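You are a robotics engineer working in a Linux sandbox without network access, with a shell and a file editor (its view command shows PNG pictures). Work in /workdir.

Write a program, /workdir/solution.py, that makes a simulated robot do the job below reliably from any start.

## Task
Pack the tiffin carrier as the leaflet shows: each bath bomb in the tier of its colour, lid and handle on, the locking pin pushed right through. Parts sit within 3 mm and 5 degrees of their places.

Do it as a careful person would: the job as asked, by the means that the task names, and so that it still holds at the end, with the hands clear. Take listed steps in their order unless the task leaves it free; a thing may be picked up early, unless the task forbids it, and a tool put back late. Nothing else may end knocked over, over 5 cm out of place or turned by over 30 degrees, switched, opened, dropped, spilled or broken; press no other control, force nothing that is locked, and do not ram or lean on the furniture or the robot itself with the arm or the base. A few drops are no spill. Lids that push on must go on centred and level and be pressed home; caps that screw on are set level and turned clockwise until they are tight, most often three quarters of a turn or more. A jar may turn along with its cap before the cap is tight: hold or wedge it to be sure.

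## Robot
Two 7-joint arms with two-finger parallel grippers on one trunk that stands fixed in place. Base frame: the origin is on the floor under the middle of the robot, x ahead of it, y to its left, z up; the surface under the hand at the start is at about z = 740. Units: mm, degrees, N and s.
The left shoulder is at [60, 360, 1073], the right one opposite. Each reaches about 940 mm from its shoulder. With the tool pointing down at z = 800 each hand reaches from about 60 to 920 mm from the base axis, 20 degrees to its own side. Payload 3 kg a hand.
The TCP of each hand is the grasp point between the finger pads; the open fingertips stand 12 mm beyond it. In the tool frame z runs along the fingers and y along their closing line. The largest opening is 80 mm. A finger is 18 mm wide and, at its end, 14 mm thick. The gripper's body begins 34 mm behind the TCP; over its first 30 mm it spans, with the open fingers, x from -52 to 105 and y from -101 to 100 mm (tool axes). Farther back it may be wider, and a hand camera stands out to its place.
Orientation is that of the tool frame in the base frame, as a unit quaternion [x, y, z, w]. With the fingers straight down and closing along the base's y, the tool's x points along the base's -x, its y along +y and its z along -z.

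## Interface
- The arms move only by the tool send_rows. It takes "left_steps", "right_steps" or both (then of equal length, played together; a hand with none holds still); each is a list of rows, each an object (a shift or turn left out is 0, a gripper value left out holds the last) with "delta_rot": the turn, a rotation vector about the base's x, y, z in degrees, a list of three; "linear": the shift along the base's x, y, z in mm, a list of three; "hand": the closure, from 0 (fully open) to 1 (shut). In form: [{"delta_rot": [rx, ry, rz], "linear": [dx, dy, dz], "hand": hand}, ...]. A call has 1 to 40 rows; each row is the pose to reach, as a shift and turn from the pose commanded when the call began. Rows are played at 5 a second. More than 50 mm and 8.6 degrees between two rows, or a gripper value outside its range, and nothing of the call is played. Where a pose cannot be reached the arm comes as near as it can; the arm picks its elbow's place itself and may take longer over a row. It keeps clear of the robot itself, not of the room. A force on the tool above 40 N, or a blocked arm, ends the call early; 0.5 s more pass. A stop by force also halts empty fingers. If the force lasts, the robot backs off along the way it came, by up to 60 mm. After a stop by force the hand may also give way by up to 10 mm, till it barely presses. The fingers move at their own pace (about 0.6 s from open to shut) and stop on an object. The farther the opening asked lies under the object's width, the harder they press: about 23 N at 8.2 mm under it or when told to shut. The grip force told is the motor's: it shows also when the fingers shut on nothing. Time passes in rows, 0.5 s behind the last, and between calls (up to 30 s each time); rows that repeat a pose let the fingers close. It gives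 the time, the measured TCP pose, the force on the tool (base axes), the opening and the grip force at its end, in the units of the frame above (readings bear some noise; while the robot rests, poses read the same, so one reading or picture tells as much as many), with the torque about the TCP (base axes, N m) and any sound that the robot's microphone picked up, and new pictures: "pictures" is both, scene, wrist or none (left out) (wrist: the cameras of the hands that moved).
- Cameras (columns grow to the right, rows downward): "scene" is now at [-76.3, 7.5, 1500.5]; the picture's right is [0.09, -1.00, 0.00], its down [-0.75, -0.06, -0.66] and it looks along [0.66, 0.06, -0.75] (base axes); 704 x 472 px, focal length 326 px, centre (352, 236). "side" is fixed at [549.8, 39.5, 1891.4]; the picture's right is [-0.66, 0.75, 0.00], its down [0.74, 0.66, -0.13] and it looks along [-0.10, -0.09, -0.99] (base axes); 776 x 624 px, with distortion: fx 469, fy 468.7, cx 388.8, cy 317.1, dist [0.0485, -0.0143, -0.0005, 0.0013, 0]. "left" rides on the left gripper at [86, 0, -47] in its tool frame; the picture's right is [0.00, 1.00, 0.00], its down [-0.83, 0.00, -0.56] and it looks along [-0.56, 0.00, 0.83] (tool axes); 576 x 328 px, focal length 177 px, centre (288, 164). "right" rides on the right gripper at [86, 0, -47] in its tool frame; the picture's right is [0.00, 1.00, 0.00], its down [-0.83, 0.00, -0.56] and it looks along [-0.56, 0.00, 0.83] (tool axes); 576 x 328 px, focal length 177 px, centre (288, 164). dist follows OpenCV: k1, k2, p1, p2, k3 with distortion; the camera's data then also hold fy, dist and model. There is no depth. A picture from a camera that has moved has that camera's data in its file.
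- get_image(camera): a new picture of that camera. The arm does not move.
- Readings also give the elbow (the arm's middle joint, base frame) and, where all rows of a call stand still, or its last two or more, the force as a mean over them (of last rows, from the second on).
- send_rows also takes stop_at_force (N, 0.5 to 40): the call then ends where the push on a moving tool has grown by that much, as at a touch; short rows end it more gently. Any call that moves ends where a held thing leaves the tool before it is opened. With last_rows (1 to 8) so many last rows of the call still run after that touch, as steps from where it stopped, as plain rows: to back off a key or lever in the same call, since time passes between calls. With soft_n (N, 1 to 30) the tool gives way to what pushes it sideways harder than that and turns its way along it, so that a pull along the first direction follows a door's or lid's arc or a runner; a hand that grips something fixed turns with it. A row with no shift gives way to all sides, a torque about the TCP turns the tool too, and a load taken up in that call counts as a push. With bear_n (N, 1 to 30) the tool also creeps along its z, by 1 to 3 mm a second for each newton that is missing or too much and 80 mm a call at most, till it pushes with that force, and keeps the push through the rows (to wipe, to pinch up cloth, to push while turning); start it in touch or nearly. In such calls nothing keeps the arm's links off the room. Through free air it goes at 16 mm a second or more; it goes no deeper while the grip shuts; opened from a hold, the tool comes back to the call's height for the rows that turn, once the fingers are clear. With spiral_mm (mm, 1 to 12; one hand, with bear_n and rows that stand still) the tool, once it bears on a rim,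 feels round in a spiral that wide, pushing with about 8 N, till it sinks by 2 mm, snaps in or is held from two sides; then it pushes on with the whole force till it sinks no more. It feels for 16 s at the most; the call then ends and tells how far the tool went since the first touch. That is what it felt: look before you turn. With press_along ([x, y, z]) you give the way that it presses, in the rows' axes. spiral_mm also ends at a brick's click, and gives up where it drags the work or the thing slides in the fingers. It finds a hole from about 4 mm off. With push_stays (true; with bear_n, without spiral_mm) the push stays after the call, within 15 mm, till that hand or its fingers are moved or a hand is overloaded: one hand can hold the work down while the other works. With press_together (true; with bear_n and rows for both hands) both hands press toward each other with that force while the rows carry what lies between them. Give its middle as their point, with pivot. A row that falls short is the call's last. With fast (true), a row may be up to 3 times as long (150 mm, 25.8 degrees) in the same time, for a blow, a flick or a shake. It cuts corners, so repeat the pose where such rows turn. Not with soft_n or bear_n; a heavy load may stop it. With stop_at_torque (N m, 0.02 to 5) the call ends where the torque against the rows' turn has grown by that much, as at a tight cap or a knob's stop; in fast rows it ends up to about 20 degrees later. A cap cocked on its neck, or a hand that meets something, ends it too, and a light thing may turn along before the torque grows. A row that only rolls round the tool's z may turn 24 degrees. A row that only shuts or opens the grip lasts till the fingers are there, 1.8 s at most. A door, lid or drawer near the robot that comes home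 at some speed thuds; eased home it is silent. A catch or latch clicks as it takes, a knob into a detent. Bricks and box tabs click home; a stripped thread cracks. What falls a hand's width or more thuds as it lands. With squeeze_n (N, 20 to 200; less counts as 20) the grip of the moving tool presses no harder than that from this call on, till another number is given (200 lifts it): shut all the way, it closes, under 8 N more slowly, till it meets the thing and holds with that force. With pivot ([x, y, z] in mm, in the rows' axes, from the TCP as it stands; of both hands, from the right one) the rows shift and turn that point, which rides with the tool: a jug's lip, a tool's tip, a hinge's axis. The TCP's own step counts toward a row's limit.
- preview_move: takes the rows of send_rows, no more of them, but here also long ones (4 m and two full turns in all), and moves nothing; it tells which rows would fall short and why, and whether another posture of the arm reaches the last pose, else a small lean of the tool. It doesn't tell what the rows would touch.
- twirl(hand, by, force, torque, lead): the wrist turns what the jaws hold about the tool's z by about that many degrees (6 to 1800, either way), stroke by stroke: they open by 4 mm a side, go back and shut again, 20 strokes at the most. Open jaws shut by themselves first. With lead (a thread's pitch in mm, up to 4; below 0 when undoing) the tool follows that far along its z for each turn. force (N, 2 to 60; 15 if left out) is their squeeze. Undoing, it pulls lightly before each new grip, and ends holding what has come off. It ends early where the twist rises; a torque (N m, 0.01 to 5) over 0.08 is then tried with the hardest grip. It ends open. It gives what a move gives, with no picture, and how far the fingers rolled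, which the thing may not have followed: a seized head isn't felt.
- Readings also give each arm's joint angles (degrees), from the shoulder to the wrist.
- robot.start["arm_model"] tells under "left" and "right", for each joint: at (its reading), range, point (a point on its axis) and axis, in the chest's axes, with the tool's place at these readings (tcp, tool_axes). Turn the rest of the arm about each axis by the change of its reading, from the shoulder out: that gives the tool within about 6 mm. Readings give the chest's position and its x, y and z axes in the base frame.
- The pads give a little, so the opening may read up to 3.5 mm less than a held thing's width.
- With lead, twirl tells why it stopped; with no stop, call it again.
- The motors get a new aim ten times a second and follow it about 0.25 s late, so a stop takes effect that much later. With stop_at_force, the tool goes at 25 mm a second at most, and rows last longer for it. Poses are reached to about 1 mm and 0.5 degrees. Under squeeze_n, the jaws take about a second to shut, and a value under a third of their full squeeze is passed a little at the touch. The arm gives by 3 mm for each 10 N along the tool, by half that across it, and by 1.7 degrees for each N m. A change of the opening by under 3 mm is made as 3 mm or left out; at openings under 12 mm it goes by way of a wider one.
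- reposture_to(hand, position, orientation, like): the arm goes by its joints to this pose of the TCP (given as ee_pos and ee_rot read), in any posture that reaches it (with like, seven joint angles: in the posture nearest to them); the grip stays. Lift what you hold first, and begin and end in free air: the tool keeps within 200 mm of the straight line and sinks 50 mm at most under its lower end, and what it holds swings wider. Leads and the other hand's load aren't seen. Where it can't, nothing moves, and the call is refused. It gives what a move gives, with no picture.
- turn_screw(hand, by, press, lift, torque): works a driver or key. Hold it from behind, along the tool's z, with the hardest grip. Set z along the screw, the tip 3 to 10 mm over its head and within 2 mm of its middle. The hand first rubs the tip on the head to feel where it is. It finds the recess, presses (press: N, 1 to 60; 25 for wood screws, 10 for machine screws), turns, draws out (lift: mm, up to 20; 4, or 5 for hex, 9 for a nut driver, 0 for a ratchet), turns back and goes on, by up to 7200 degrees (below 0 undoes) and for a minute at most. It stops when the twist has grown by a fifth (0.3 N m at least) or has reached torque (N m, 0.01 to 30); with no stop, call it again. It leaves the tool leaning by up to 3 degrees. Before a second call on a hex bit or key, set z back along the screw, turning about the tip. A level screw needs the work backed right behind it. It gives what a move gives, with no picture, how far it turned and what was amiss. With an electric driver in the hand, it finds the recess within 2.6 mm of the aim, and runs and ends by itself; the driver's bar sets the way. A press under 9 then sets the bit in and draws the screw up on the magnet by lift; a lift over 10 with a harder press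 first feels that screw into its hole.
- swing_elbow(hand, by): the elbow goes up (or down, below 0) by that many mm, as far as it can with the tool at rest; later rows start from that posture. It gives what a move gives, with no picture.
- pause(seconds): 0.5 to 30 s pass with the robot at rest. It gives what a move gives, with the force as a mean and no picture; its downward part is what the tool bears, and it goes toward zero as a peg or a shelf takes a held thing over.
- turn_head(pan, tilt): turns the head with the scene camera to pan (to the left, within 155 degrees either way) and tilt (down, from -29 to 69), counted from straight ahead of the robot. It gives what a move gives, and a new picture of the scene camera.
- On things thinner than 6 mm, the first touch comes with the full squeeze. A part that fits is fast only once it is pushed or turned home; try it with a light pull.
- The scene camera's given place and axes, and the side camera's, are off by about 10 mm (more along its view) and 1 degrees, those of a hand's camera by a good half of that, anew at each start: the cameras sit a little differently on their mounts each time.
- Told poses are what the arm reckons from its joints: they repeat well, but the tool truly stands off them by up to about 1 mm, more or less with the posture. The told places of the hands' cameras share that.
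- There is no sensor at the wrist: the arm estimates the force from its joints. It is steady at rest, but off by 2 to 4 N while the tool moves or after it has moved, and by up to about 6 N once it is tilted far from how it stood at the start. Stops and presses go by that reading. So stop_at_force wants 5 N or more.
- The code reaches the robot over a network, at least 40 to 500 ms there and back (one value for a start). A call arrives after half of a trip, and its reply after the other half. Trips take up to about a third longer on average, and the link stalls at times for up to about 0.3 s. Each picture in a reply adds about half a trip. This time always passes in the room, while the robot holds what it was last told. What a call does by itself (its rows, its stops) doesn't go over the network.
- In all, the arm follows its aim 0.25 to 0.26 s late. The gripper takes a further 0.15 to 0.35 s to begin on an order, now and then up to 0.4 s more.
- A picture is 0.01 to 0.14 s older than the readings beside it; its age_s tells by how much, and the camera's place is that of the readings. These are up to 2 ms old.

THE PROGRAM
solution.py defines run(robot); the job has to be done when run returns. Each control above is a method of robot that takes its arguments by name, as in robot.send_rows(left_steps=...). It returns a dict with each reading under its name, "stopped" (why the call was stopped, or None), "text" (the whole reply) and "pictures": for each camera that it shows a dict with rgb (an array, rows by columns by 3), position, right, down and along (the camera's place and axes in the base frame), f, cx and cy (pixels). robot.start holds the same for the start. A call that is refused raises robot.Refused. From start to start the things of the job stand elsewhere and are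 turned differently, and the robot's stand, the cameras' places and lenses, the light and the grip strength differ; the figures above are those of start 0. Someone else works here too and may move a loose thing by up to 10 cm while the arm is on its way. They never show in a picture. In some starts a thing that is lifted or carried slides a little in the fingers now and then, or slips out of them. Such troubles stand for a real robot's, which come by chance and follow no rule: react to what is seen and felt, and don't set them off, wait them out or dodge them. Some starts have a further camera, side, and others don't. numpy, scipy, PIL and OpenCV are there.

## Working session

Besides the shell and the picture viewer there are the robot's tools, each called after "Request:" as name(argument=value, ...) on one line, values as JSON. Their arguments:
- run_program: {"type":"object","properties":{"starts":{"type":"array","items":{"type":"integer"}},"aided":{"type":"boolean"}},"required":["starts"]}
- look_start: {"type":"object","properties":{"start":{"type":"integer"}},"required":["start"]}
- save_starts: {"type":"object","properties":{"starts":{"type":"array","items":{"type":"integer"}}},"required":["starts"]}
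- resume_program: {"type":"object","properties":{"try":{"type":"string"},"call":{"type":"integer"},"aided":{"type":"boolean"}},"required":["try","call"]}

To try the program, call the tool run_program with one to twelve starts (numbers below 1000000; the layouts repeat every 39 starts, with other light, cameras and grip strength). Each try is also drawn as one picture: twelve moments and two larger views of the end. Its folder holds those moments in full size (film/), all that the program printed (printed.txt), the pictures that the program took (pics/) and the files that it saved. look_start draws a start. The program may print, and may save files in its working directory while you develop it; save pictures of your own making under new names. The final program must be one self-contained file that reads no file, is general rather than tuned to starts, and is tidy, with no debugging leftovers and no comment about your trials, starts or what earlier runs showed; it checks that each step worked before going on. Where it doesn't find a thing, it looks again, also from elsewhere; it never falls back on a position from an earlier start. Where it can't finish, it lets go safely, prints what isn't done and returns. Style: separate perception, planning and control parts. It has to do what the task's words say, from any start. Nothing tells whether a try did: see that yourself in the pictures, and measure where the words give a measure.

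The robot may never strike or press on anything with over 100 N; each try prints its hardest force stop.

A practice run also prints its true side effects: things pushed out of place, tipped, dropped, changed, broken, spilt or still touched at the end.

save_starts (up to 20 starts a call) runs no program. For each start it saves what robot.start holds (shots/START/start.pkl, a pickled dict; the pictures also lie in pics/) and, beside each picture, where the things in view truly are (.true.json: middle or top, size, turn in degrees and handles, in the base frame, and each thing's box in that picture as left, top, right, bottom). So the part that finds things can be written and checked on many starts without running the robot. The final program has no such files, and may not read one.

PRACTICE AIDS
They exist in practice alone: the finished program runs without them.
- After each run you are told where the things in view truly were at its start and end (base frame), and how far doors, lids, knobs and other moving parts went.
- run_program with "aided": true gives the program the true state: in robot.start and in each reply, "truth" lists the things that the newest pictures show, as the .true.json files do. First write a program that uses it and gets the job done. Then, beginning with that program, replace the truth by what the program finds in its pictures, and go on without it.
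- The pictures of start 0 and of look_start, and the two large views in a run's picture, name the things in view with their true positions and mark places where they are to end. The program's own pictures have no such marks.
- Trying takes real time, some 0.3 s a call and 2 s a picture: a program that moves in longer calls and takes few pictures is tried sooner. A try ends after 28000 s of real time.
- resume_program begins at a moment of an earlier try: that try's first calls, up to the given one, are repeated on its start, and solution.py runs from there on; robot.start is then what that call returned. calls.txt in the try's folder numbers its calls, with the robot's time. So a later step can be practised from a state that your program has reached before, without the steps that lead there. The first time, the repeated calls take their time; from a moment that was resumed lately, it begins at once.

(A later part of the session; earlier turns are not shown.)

```bash
cd /workdir && python dev/show.py 039_start54 32 33 34 47 48 49 sc=0.9 cols=3 raw=1 when=before && cp dev/m0.png dev/m1.png && grep -h DROPPED runs/039_start62/log.txt | cut -c1-330 | sed "s/'size': \[[^]]*\], //g; s/'name': '[^']*', //g; s/, 'foot[^}]*//g"
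```

```text
[136] DROPPED green tier 20 33 {'centre': [425.0, -40.0, 769.0], 'yaw': -97.0, 'tilt': 0} {'centre': [426.0, -41.0, 768.0], 'yaw': 162.0, 'tilt': 0}
[225] DROPPED yellow tier -70 55 {'centre': [331.0, -27.0, 765.0], 'yaw': 83.0, 'tilt': 9} {'centre': [315.0, -22.0, 761.0], 'yaw': -140.0, 'tilt': 9}
[310] DROPPED pink tier 70 76 {'centre': [574.0, -60.0, 759.0], 'yaw': 78.0, 'tilt': 0} {'centre': [590.0, -63.0, 758.0], 'yaw': 137.0, 'tilt': 0}
```

View /workdir/dev/m1.png

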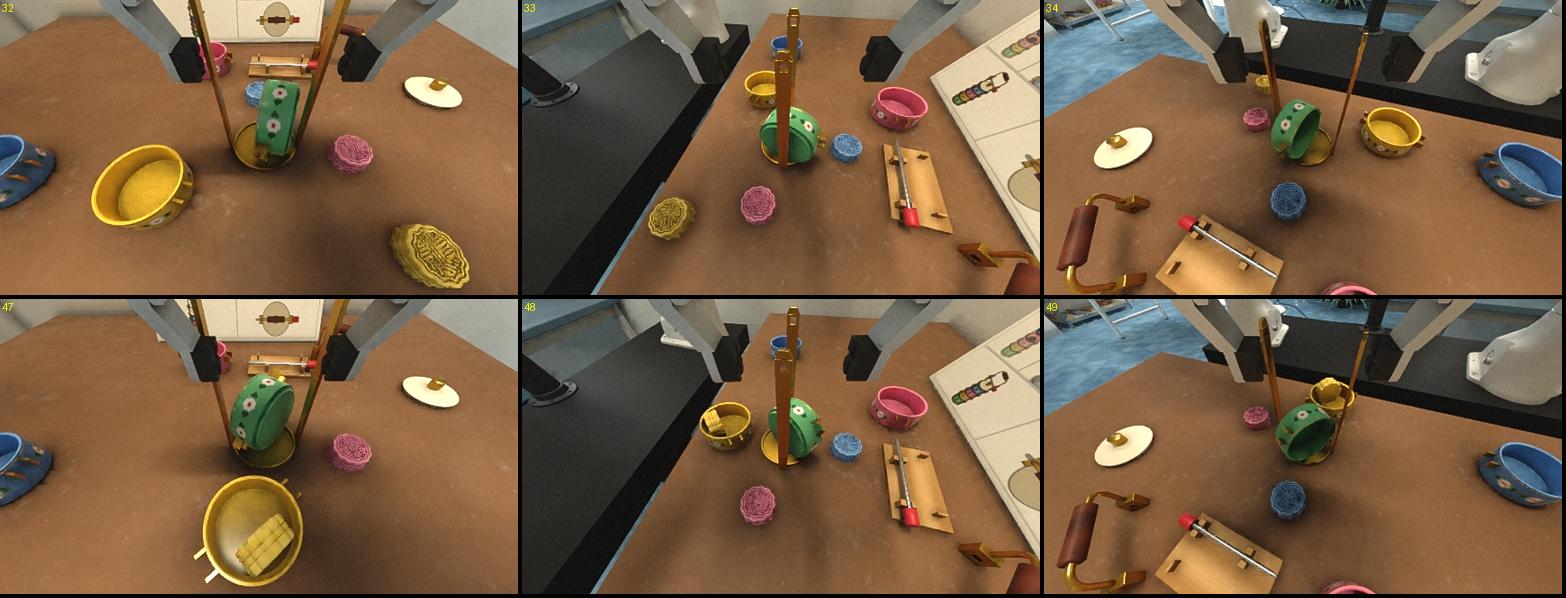

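```bash
cd /workdir && ls . src dev runs | head -120 && wc -l src/*.py
```

```text
.:
dev
pics
runs
shots
solution.py
src
start0

dev:
a.png
b.png
ba0.py
build.py
cal0.pkl
chroma.py
colstat.py
common.py
dimfit.py
e1.py
e2.py
e3.py
e4.py
e5.py
e6.py
e7.py
e8.py
ed.py
found0.pkl
found11.pkl
found16.pkl
found18.pkl
found19.pkl
found24.pkl
found27.pkl
found3.pkl
found34.pkl
found37.pkl
found4.pkl
found6.pkl
lg.sh
lib0.py
lib1.py
list.py
m0.png
m1.png
models_dev.py
mont.py
p0.txt
p1.txt
rv.py
show.py
t2.py
t_arm.py
t_bomb.py
t_cal.py
t_find.py
t_fit.py
t_leaf.py
t_leaf2.py
t_null.py
t_off.py
t_ov.py
t_pin.py
t_plan.py
t_r2.py
t_reach.py
t_reach2.py
t_route.py
t_slip.py
t_stick.py
t_tip.py
t_w.py
t_why.py
t_why2.py
t_yaw.py
tail.py
x1.py
x2.py
x3.py

runs:
003_start0
004_start0
005_start0
006_start0
007_start0
008_start3
009_start0
009_start11
009_start16
009_start18
009_start19
009_start24
009_start27
009_start3
009_start34
009_start37
009_start4
009_start6
010_start0
011_start0
012_start0
013_start0
014_start0
015_start0
016_start0
017_start0
018_start0
019_start0
020_start0
021_start0
022_start0
023_start0
024_start0
025_start0
026_start3
026_start6
027_start1
027_start2
  168 src/a_geometry.py
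  187 src/b_models.py
  192 src/c_perception.py
  324 src/c_scene.py
   92 src/d_kinematics.py
  388 src/e_planning.py
   98 src/f_control.py
  361 src/g_job.py
 1810 total
```

```bash
cd /workdir && cat src/a_geometry.py src/b_models.py
```

```text
"""Packs a tiffin carrier with two arms and their hand cameras.

Sections: geometry, models of the parts, perception, planning, control, and the job itself.
Units are mm, degrees and N. A pose is a 4 x 4 matrix.
"""
import itertools
from collections import Counter, namedtuple
from contextlib import suppress
from functools import cached_property, lru_cache, partial

import cv2
import numpy as np
from numpy.linalg import inv, norm
from scipy.ndimage import median_filter
from scipy.spatial import ConvexHull, KDTree
from scipy.spatial.transform import Rotation

# ======================================================================================
# Geometry
# ======================================================================================

X, Y, Z = np.eye(3)


def unit(v):
    v = np.asarray(v, float)
    return v / np.maximum(norm(v, axis=-1, keepdims=True), 1e-12)


def pose(position=(0, 0, 0), rotation=np.eye(3)):
    result = np.eye(4)
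    result[:3, :3], result[:3, 3] = rotation, position
    return result


def shift(x=0.0, y=0.0, z=0.0):
    return pose((x, y, z))


def spin(axis, degrees=1.0):
    return pose(rotation=Rotation.from_rotvec(np.asarray(axis, float) * degrees, degrees=True).as_matrix())


def carry(frame, points):
    return np.asarray(points, float) @ frame[:3, :3].T + frame[:3, 3]


def difference(target, source):
    """The shift and the rotation vector that lead from one pose to another, as six numbers."""
    turn = Rotation.from_matrix(target[:3, :3] @ source[:3, :3].T).as_rotvec(degrees=True)
    return np.r_[target[:3, 3] - source[:3, 3], turn]


def moved(source, step):
    return pose(source[:3, 3] + step[:3], spin(step[3:])[:3, :3] @ source[:3, :3])


def bearing(direction):
    return np.degrees(np.arctan2(direction[1], direction[0]))


def angle_between(a, b):
    return np.degrees(np.arccos(np.clip(unit(a) @ unit(b), -1, 1)))


def wrap(degrees, period=360.0):
    return (degrees + period / 2) % period - period / 2


def box(xs, ys, zs):
    return np.array(list(itertools.product(xs, ys, zs)), float)


def rod(start, end, radius, end_radius=None):
    """The corners of a cylinder or a cone's frustum."""
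    start, end = np.array(start, float), np.array(end, float)
    along = unit(end - start)
    across = unit(np.cross(along, Y if abs(along[1]) < 0.9 else X))
    sides = 48 if radius > 15 else 20
    angles = np.arange(sides)[:, None] * 2 * np.pi / sides
    ring = (np.cos(angles) * across + np.sin(angles) * np.cross(along, across)) * (1 + 3.3 / sides ** 2)
    return np.vstack([start + ring * radius, end + ring * (radius if end_radius is None else end_radius)])


class Solid:
    """A convex body of one material, from which a convex hollow may be taken away."""

    def __init__(self, material, corners, hollow=None):
        self.material = material
        self.hull = ConvexHull(corners)
        self.corners = self.hull.points
        self.planes = np.unique(self.hull.equations.round(5), axis=0)
        self.hollow = None if hollow is None else Solid(material, hollow)
        self.centre = (self.corners.min(0) + self.corners.max(0)) / 2
        self.radius = norm(self.corners - self.centre, axis=1).max()

    def at(self, frame):
        return Solid(self.material, carry(frame, self.corners), self.hollow and carry(frame, self.hollow.corners))

    @cached_property
    def edges(self):
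        """The edges in short pieces: each piece's two ends and the normals of its two faces."""
        hull, found = self.hull, []
        for face, neighbours in enumerate(hull.neighbors):
            for k, other in enumerate(neighbours):
                first, second = hull.equations[face, :3], hull.equations[other, :3]
                if other > face and first @ second < 0.9999:
                    start, end = self.corners[np.delete(hull.simplices[face], k)]
                    stops = np.linspace(start, end, int(norm(end - start) / 15) + 2)
                    found += [[a, b, first, second] for a, b in zip(stops, stops[1:])]
        return np.array(found).transpose(1, 0, 2)

    @cached_property
    def skin(self):
        """Points spread over the convex surface, and the normals there."""
        spacing = 3.0 if self.radius < 120 else 8.0
        points, normals = [], []
        for triangle, plane in zip(self.corners[self.hull.simplices], self.hull.equations):
            n = int(norm(triangle - np.roll(triangle, 1, 0), axis=1).max() / spacing) + 1
            i, j = np.triu_indices(n + 1)
            points.append(np.column_stack([i, j - i, n - j]) @ triangle / n)
            normals.append(np.tile(plane[:3], (len(i), 1)))
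        points, normals = np.vstack(points), np.vstack(normals)
        _, first = np.unique(np.round(points / spacing), axis=0, return_index=True)
        return points[first], normals[first]

    @cached_property
    def surface(self):
        """Points spread over the real surface, the hollow's included."""
        points = np.vstack([self.skin[0], self.corners] + ([self.hollow.skin[0]] if self.hollow else []))
        return points[self.distance(points) < 0.05]

    def distance(self, points):
        """Signed distance to the surface; off the corners it is somewhat too small."""
        outer = (points @ self.planes[:, :3].T + self.planes[:, 3]).max(-1)
        return outer if self.hollow is None else np.maximum(outer, -self.hollow.distance(points))

    def span(self, eye, rays):
        slope = rays @ self.planes[:, :3].T
        reach = -(self.planes[:, :3] @ eye + self.planes[:, 3]) / np.where(slope == 0, 1e-12, slope)
        return np.where(slope < 0, reach, -np.inf).max(1), np.where(slope < 0, np.inf, reach).min(1)

    def first_hit(self, eye, rays):
        """How far each unit ray from the eye runs before it meets the solid."""
        result = np.full(len(rays), np.inf)
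        to_centre = self.centre - eye
        near = np.flatnonzero(to_centre @ to_centre - (rays @ to_centre) ** 2 < self.radius ** 2)
        if len(near):
            enter, leave = self.span(eye, rays[near])
            if self.hollow:
                hollow_enter, hollow_leave = self.hollow.span(eye, rays[near])
                enter = np.where((hollow_enter <= enter) & (enter < hollow_leave), hollow_leave, enter)
            result[near] = np.where((enter < leave) & (enter > 0), enter, np.inf)
        return result

    def outline(self, eye, focal):
        """Points on the contour as the eye sees it, about three pixels apart, with tangents and outward normals."""
        start, end, first, second = self.edges
        sight = eye - start
        seen = ((sight * first).sum(1) > 0) != ((sight * second).sum(1) > 0)
        start, along, outward, sight = start[seen], (end - start)[seen], unit(first + second)[seen], sight[seen]
        pixels = norm(np.cross(along, unit(sight)), axis=1) * focal / norm(sight + along / -2, axis=1)
        counts = np.diff(np.round(np.cumsum(np.r_[0, np.minimum(pixels / 3, 60)]))).astype(int)
        edge = np.repeat(np.arange(len(counts)), counts)
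        fraction = (np.arange(len(edge)) - (np.cumsum(counts) - counts)[edge] + 0.5) / counts[edge]
        return start[edge] + along[edge] * fraction[:, None], unit(along[edge]), outward[edge]



# ======================================================================================
# Models of the parts and of the hands
# ======================================================================================

TABLE, NEAR_EDGE = 740.0, 250.0  # its height, and the x from which on there surely is table
COLOURS = ("green", "yellow", "pink", "blue")  # the leaflet's order, from the bottom up
HANDS = ("left", "right")
DOWN = spin(Y, 180)  # the tool, pointing straight down
FINGER_REACH = 12.0  # of the fingertips beyond the TCP
CAMERA = shift(86, 0, -47) @ spin(Y, -34)  # on the tool; it looks along its z

# Heights above each part's own underside.
TIER_FLOOR, TIER_RIM, TIER_FOOT, LUG_BOTTOM = 7.0, 38.0, 4.0, 22.5
FRAME_RIM, HANDLE_SEAT, UPRIGHT_HOLE, UPRIGHT_TOP = 9.8, 164.5, 176.2, 187.7
GRIP_AXIS, BOMB_TOP, REST_BOARD = 67.3, 22.0, 8.0
# The handle's half length, and the pin, whose origin is where its head meets its shaft.
SOCKET_FACE, SHAFT = 53.0, 119.3

ROUND, TWOFOLD = [spin(Z, yaw) for yaw in range(0, 360, 20)], [spin(Z, 0), spin(Z, 180)]

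Grasp = namedtuple("Grasp", "tool width opening release cost spread", defaults=(0,))
Grasp.__doc__ = """The tool's pose on a part, the part's width there, the opening before, the widening after, a handicap,
and, inside a tier, the opening to which the fingers spread for the last stretch of their way."""
LAST_STRETCH = 10.0
BOMB_GRIP = 13.0  # how far down a bath bomb the fingers reach


class Thing:
    """A rigid thing. Its pose is told in its parent: the base frame (None), a hand (its name) or another thing."""

    def __init__(self, name, solids, stances=(np.eye(4),), perches=(), twins=(np.eye(4),), grasps=()):
        self.name, self.solids, self.grasps = name, solids, grasps
        self.stances, self.perches = stances, perches  # its poses over a point of the table: on it, and on the rest
        self.twins = twins  # turns that leave it looking the same
        self.pose = self.parent = None
        self.gripped = np.eye(4)  # its pose in the hand when it was taken, or after it last slid

    def __repr__(self):
        return self.name

    @property
    def lineage(self):
        """The thing itself, what it rests on or hangs in, and so on outward."""
        return [self] + (self.parent.lineage if isinstance(self.parent, Thing) else [self.parent])

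    @property
    def known(self):
        return all(thing.pose is not None for thing in self.lineage[:-1])

    @property
    def holder(self):
        return self.lineage[-1]

    def parent_pose(self, tools):
        if isinstance(self.parent, Thing):
            return self.parent.placed(tools)
        return np.eye(4) if self.parent is None else tools[self.parent]

    def placed(self, tools):
        """Its pose in the base frame, with the hands at the given poses."""
        return self.parent_pose(tools) @ self.pose

    @cached_property
    def corners(self):
        return np.vstack([solid.corners for solid in self.solids])

    @cached_property
    def cloud(self):
        return np.vstack([solid.surface for solid in self.solids])


def mirrored(material, corners, axes="x"):
    """The solid and its mirror images across the named axes."""
    signs = [(1, -1) if axis in axes else (1,) for axis in "xyz"]
    return [Solid(material, corners * sign) for sign in itertools.product(*signs)]


def disc(bottom, top, radius, top_radius=None):
    return rod(Z * bottom, Z * top, radius, top_radius)


def from_above(point, yaw=0, tilt=0):
    """The tool at a point, turned about the vertical, and tilted about its closing line toward its camera."""
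    return pose(point) @ spin(Z, yaw) @ spin(Y, -tilt) @ DOWN


def make_bomb(colour):
    grasps = [Grasp(from_above(Z * (BOMB_TOP - BOMB_GRIP), yaw, tilt) @ shift(z=-FINGER_REACH), 47.5, 62, 3.1, abs(tilt))
              for yaw in range(0, 360, 20) for tilt in (0, -20, 20)]
    return Thing(f"{colour} bath bomb", [Solid(colour, disc(0, 20.5, 24.6, 23.3))], twins=ROUND, grasps=grasps)


def grasps_in_tier(bomb):
    """Inside a tier the fingers have room only across its middle, square to the way that the bath bomb lies off it."""
    middle = Z * (TIER_FLOOR + BOMB_TOP + 2.5 - LAST_STRETCH + FINGER_REACH)
    return [Grasp(inv(bomb.pose) @ from_above(middle, bearing(bomb.pose[:, 3]) + yaw), 47.5, 44, 3.1, 0, 51.4) for yaw in (0, 180)]


def make_tier(colour):
    cup = Solid(colour, disc(TIER_FOOT, TIER_RIM, 44), hollow=disc(TIER_FLOOR, 60, 40.8))
    lug = np.vstack([box((42.6, 54), (7.8, 11.1), (LUG_BOTTOM + 4, 34)), box((42.6, 54), (10.7, 11.1), (LUG_BOTTOM,))])
    # The wall is pinched between the lugs, with the fingertips just above the bath bomb.
    wall = (0, 42.2, TIER_FLOOR + BOMB_TOP + 2.3 + FINGER_REACH)
    grasps = [Grasp(spin(Z, side + aside) @ from_above(wall, yaw), 3.5, 16, 9, abs(aside))
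              for side in (0, 180) for aside in (0, -25, 25, -50, 50) for yaw in (0, 180)]
    solids = [cup, Solid(colour, disc(0, TIER_FOOT, 39.5)), *mirrored("brass", lug, "xy")]
    return Thing(f"{colour} tier", solids, twins=TWOFOLD, grasps=grasps)


def make_frame():
    base = Solid("brass", disc(0, FRAME_RIM, 44), hollow=disc(4, 20, 40.8))
    upright = np.vstack([box((45.8, 49.2), (-6.6, 6.6), (0, 182)), box((46, 49), (-3.8, 3.8), (UPRIGHT_TOP,))])
    return Thing("frame", [base, *mirrored("brass", upright)], twins=TWOFOLD)


def make_lid():
    dome = Solid("white", np.vstack([disc(TIER_FOOT, 6.7, 44), disc(6.7, 14, 30, 12)]))
    solids = [dome, Solid("white", disc(0, TIER_FOOT, 39.5)), Solid("brass", disc(14, 28, 10))]
    grasps = [Grasp(from_above(Z * (27.5 + abs(tilt) / 10), yaw, tilt), 19, 36, 10, abs(tilt) / 4)
              for yaw in range(0, 360, 20) for tilt in (0, -20, 20)]
    return Thing("lid", solids, twins=ROUND, grasps=grasps)


def make_handle():
    solids = [Solid("grip", rod((-27.5, 0, GRIP_AXIS), (27.5, 0, GRIP_AXIS), 7.7))]
    solids += mirrored("brass", box((42, SOCKET_FACE), (-10.4, 10.4), (0, 27.1)))
    bend = [(32 + 15.5 * np.cos(a), 0, GRIP_AXIS - 15.5 * (1 - np.sin(a))) for a in np.radians([0, 30, 60, 90])]
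    bow = [(47.5, 0, 27.1), *bend, (26.5, 0, GRIP_AXIS)]
    for start, end in zip(bow, bow[1:]):
        solids += mirrored("brass", rod(start, end, 2.8))
    grasps = [Grasp(from_above(Z * (GRIP_AXIS - 3), yaw, tilt), 14.5, 36, 12, abs(tilt) / 20)
              for yaw in (0, 180) for tilt in (0, -15, 15, -30, 30)]
    # A handle that lies on its side is taken slantwise by a socket, so that the same grip can set it upright.
    grasps += [Grasp(from_above((end * 47.5, side * 7, 19), 90 * facing, -side * facing * tilt), 10.5, 24, 8, 4)
               for end, side, facing in itertools.product((1, -1), repeat=3) for tilt in (30, 40, 50, 60, 70, 90)]
    stances = [np.eye(4), shift(z=10.4) @ spin(X, 92.5)]
    return Thing("handle", solids, stances, [shift(z=REST_BOARD)], TWOFOLD, grasps)


def make_pin():
    solids = [Solid("red", rod(X * -19.5, X * 0, 6.9)), Solid("steel", rod(X * 0, X * (SHAFT - 5), 2.3)),
              Solid("steel", rod(X * (SHAFT - 5), X * SHAFT, 2.3, 0.8))]
    # The hand leans back, clear of the handle, with its fingers behind the head's face.
    grasps = []
    for lift, tilt, extra in itertools.product((0, 3, 9.8), (40, 45, 50, 55, 60), (0, 3)):
        back = extra + 1 + FINGER_REACH * np.sin(np.radians(tilt)) + 9 * np.cos(np.radians(tilt))
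        if back < 21:
            handicap = lift / 4 + abs(40 - tilt) / 10 + extra
            grasps.append(Grasp(from_above((-back, 0, lift), 180, -tilt), 13.5, 26, 10, handicap))
    # Where its head is boxed in, it is first shifted by its shaft.
    grasps += [Grasp(from_above((x, 0, 7.3 + x * 0.04), yaw), 4.3, 16, 9, 3 + x / 25) for x in (20, 45, 70) for yaw in (0, 180)]
    rolls = [spin(X, roll) for roll in (0, -15, 15, -30, 30, -45, 45)]
    return Thing("locking pin", solids, [shift(z=6.6) @ spin(Y, 2.2)], [shift(z=22.1)], rolls, grasps)


def make_rest():
    blocks = [box((x - 4, x + 4), (-33, -13), (REST_BOARD, 24)) for x in (-30, 45)]
    board = box((-65, 65), (-37.5, 37.5), (0, REST_BOARD))
    return Thing("handle rest", [Solid("wood", corners) for corners in (board, *blocks)])


def make_leaflet():
    sheet = np.vstack([box((-210, 210), (0, 4), (0,)), box((-210, 210), (152, 156), (266,))])
    return Thing("leaflet", [Solid("paper", sheet)])


@lru_cache(None)
def fingers(opening):
    tip = box((-9, 9), (0, 13.2), (-7, FINGER_REACH))
    root = np.vstack([box((-9, 9), (0, 14), (-7,)), box((-10.5, 10.5), (0, 26.5), (-36, -20))])
    return [solid for corners in (tip, root) for solid in mirrored("hand", corners + Y * opening / 2, "y")]


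PALM = [Solid("hand", corners) for corners in (
    np.vstack([box((-18, 18), (-103, 103), (-34,)), box((-31, 31), (-103, 103), (-100, -92))]),  # body
    box((-52, -20), (-16, 16), (-85, -45)),  # connector
    np.vstack([box((74, 93), (-14, 14), (-48,)), box((74, 108), (-14, 14), (-83, -66))]),  # camera
    np.vstack([box((25,), (-10, 10), (-108, -85)), box((85,), (-10, 10), (-85, -62))]),  # its stalk
    np.vstack([disc(-160, -100, 45), box((-30, 30), (-97, 60), (-150, -112))]),  # flange
    disc(-295, -160, 46))]  # wrist


def hand_solids(opening):
    return fingers(round(opening)) + PALM
```

```bash
cd /workdir && cat src/c_perception.py
```

```text
# ======================================================================================
# Perception
# ======================================================================================

# Each material's hues, as (log red/green, log green/blue) less the table's own.
PALETTE = {
    "table": [(0.0, 0.0)],
    "green": [(-0.91, 0.13), (-0.68, 0.0)],
    "blue": [(-0.72, -0.66), (-0.55, -0.53)],
    "pink": [(0.5, -0.55), (0.25, -0.46)],
    "brass": [(-0.1, 0.46), (0.15, 0.5), (-0.05, 0.8)],
    "red": [(0.75, -0.45), (1.0, -0.4)],
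    "grip": [(0.2, -0.12), (0.35, -0.1)],
    "white": [(-0.26, -0.23)],
    "wood": [(-0.03, 0.17)],
}
LOOKS_LIKE = {"yellow": "brass", "steel": "white", "paper": "white"}
CONFUSED_WITH = {"pink": ("red",), "brass": ("wood",)}


def sample(image, pixels, border=0.0):
    """The image's values at pixel positions of any shape, interpolated."""
    flat = pixels.reshape(-1, 2).astype(np.float32)
    width = 1024
    grid = np.zeros(((len(flat) // width + 1) * width, 2), np.float32)
    grid[:len(flat)] = flat
    values = cv2.remap(image, grid.reshape(-1, width, 2), None, cv2.INTER_LINEAR, borderValue=(border,) * 3)
    return values.reshape((-1,) + image.shape[2:])[:len(flat)].reshape(pixels.shape[:-1] + image.shape[2:])


class Eye:
    """What is known of one hand's camera: how it really sits on its mount, and how it shows the table's colour."""

    def __init__(self):
        self.correction = np.eye(4)
        self.table_hues = []


class View:
    """One picture of a hand's camera, with the state of both hands at that moment."""

    def __init__(self, picture, eye, hand, tools, openings):
        axes = np.column_stack([picture["right"], picture["down"], picture["along"]])
        self.told = pose(picture["position"], Rotation.from_matrix(axes).as_matrix())
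        self.focal, self.middle = picture["f"], np.array([picture["cx"], picture["cy"]]) - 0.5
        self.rgb = np.asarray(picture["rgb"], np.float32)
        self.eye, self.hand, self.tools, self.openings = eye, hand, tools, openings
        self.arm_error, self.maps = np.zeros(6), {}
        logs = np.log(cv2.GaussianBlur(self.rgb, (0, 0), 0.7) + 4)
        self.hue = logs[..., :2] - logs[..., 1:]
        if len(eye.table_hues) < 6:
            brown = self.hue[(np.abs(self.hue - (0.36, 0.32)) < 0.22).all(-1)]
            if len(brown) > 0.15 * self.hue[..., 0].size:
                eye.table_hues.append(np.median(brown, 0))

    @property
    def camera(self):
        return self.told @ self.eye.correction

    def nudge(self, step):
        """Corrects the told pose of the hand that took the picture."""
        motion = moved(self.told, step) @ inv(self.told)
        self.told, self.tools[self.hand] = motion @ self.told, motion @ self.tools[self.hand]
        self.arm_error = self.arm_error + step

    def place(self, thing):
        return thing.placed(self.tools)

    def project(self, points):
        return self.pixels(carry(inv(self.camera), points))

    def pixels(self, local):
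        pixels = local[..., :2] / np.maximum(local[..., 2:], 1.0) * self.focal + self.middle
        return np.where(local[..., 2:] > 10, pixels, -1e3)

    def rays(self, pixels):
        flat = np.column_stack([(pixels - self.middle) / self.focal, np.ones(len(pixels))])
        return unit(flat @ self.camera[:3, :3].T)

    @cached_property
    def open_sight(self):
        """1 where the picture isn't covered by the camera's own hand."""
        mask = np.ones(self.rgb.shape[:2], np.float32)
        for solid in fingers(round(self.openings[self.hand])):
            outline = cv2.convexHull(self.project(carry(self.tools[self.hand], solid.corners)).astype(np.int32))
            cv2.fillConvexPoly(mask, outline, 0.0)
        mask[-16:] = 0
        return cv2.erode(mask, np.ones((5, 5)), borderValue=0)

    @cached_property
    def palette_gaps(self):
        hue = self.hue - np.median(self.eye.table_hues or [(0.3, 0.32)], 0).astype(np.float32)
        red, blue = cv2.split(hue)
        return {name: np.minimum.reduce([cv2.magnitude(red - a, blue - b) for a, b in hues])
                for name, hues in PALETTE.items()}

    def material(self, name):
        """How much each pixel looks like the material, from 0 to 1."""
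        name = LOOKS_LIKE.get(name, name)
        if name not in self.maps:
            ignored = {name, *CONFUSED_WITH.get(name, ())}
            rival = np.minimum.reduce([gap for other, gap in self.palette_gaps.items() if other not in ignored])
            self.maps[name] = np.clip(0.5 + (rival - self.palette_gaps[name]) / 0.2, 0, 1) * self.open_sight
            if name == "white":  # black has the same hue
                self.maps[name] *= np.clip((self.rgb.mean(-1) - 25) / 85, 0, 1)
        return self.maps[name]

    def trace(self, pixels, things):
        """The range and the material of what the models put at each pixel."""
        rays, eye = self.rays(pixels), self.camera[:3, 3]
        ranges, materials = np.full(len(rays), np.inf), np.full(len(rays), "", "U8")
        bodies = [(thing.solids, self.place(thing)) for thing in things]
        bodies += [(hand_solids(self.openings[hand]), tool) for hand, tool in self.tools.items() if hand != self.hand]
        for solids, frame in bodies:
            local_eye, local_rays = carry(inv(frame), eye), rays @ frame[:3, :3]
            for solid in solids:
                hits = solid.first_hit(local_eye, local_rays)
                materials[hits < ranges] = LOOKS_LIKE.get(solid.material, solid.material)
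                ranges = np.minimum(ranges, hits)
        return ranges, materials


class Contour:
    """The stretches of a thing's outline that one view should show against some other material."""

    def __init__(self, view, thing, things):
        self.view, self.thing = view, thing
        frame, camera = view.place(thing), view.camera
        pieces = [solid.outline(carry(inv(frame), camera[:3, 3]), view.focal) for solid in thing.solids]
        local, tangents, outward = (np.vstack(part) for part in zip(*pieces))
        materials = np.repeat([LOOKS_LIKE.get(s.material, s.material) for s in thing.solids], [len(p[0]) for p in pieces])
        points = carry(frame, local)
        pixels = view.project(points)
        along = unit(view.project(carry(frame, local + 0.1 * tangents)) - pixels)
        normals = along[:, ::-1] * (1, -1)
        normals *= np.sign(((view.project(carry(frame, local + 0.1 * outward)) - pixels) * normals).sum(1))[:, None]
        keep = np.flatnonzero(sample(view.open_sight, pixels) > 0.99) if len(pixels) else []
        if len(keep):
            own_range = norm(points[keep] - camera[:3, 3], axis=1)
            probes = np.vstack([pixels[keep] + reach * normals[keep] for reach in (-0.4, 1.0, 2.5)])
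            ranges, seen = (v.reshape(3, -1) for v in view.trace(probes, things))
            in_front = ranges < own_range - 4
            visible = (seen[0] == materials[keep]) & ~(in_front[0] & in_front[1])
            keep = keep[visible & (seen[1:] != materials[keep]).all(0) & ~in_front[1:].any(0)]
        self.local, self.normals, self.materials = local[keep], normals[keep], materials[keep]

    def __len__(self):
        return len(self.local)

    def contrast(self, pixels, reach):
        """How much more the inner side of each outline point looks like its material than the outer side."""
        result = np.zeros(pixels.shape[:-1], np.float32)
        for name in np.unique(self.materials):
            mine, image = self.materials == name, self.view.material(name)
            at, step = pixels[..., mine, :], self.normals[mine] * reach
            result[..., mine] = sample(image, at - step) - sample(image, at + step)
        return result

    def measure(self, reach):
        """Looks across the outline for the picture's edge. Gives its offset in pixels, and a weight."""
        pixels = self.view.project(carry(self.view.place(self.thing), self.local))
        steps = np.arange(-reach - 1.5, reach + 1.6, 0.5)
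        line = pixels[:, None] + steps[:, None] * self.normals[:, None]
        sideways = self.normals[:, None, ::-1] * (1, -1)
        colours = sum(sample(self.view.rgb, line + k * sideways) for k in (-1, 0, 1)) / 3
        slopes = (colours[:, 4:] + colours[:, 3:-1] - colours[:, 1:-3] - colours[:, :-4]) / 2
        slopes /= colours.mean(1, keepdims=True) + 12
        shade = slopes.mean(-1)
        strength = np.sqrt(((slopes - shade[..., None]) ** 2).sum(-1) + (0.5 * shade) ** 2)
        likeness = self.contrast(line[:, 2:-2].transpose(1, 0, 2), 1.5).T
        left, peak, right = strength[:, :-2], strength[:, 1:-1], strength[:, 2:]
        weights = (peak >= left) * (peak > right) * np.clip(peak / 0.08, 0, 1) * np.clip(likeness[:, 1:-1] * 2, 0, 1)
        best = (weights * np.sqrt(peak) / (1 + (steps[3:-3] / reach) ** 2)).argmax(1)
        left, peak, right, weights = (v[np.arange(len(best)), best] for v in (left, peak, right, weights))
        fine = np.clip(0.25 * (right - left) / np.maximum(2 * peak - left - right, 1e-6), -0.25, 0.25)
        return steps[3:-3][best] + fine, weights

    def gradients(self):
        """The outline points in the base frame, and the pixels that each moves outward per mm along the base's axes."""
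        camera = self.view.camera
        points = carry(self.view.place(self.thing), self.local)
        local = carry(inv(camera), points)
        depth_part = -(self.normals * local[:, :2]).sum(1) / local[:, 2]
        return points, (np.column_stack([self.normals, depth_part]) * self.view.focal / local[:, 2:]) @ camera[:3, :3].T


def levers(points, gradients, frame, origin):
    """Pixels per mm and per degree of a motion about the origin, in the axes of the frame."""
    turning = np.radians(np.cross(points - origin, gradients))
    return np.hstack([gradients @ frame[:3, :3], turning @ frame[:3, :3]])
```

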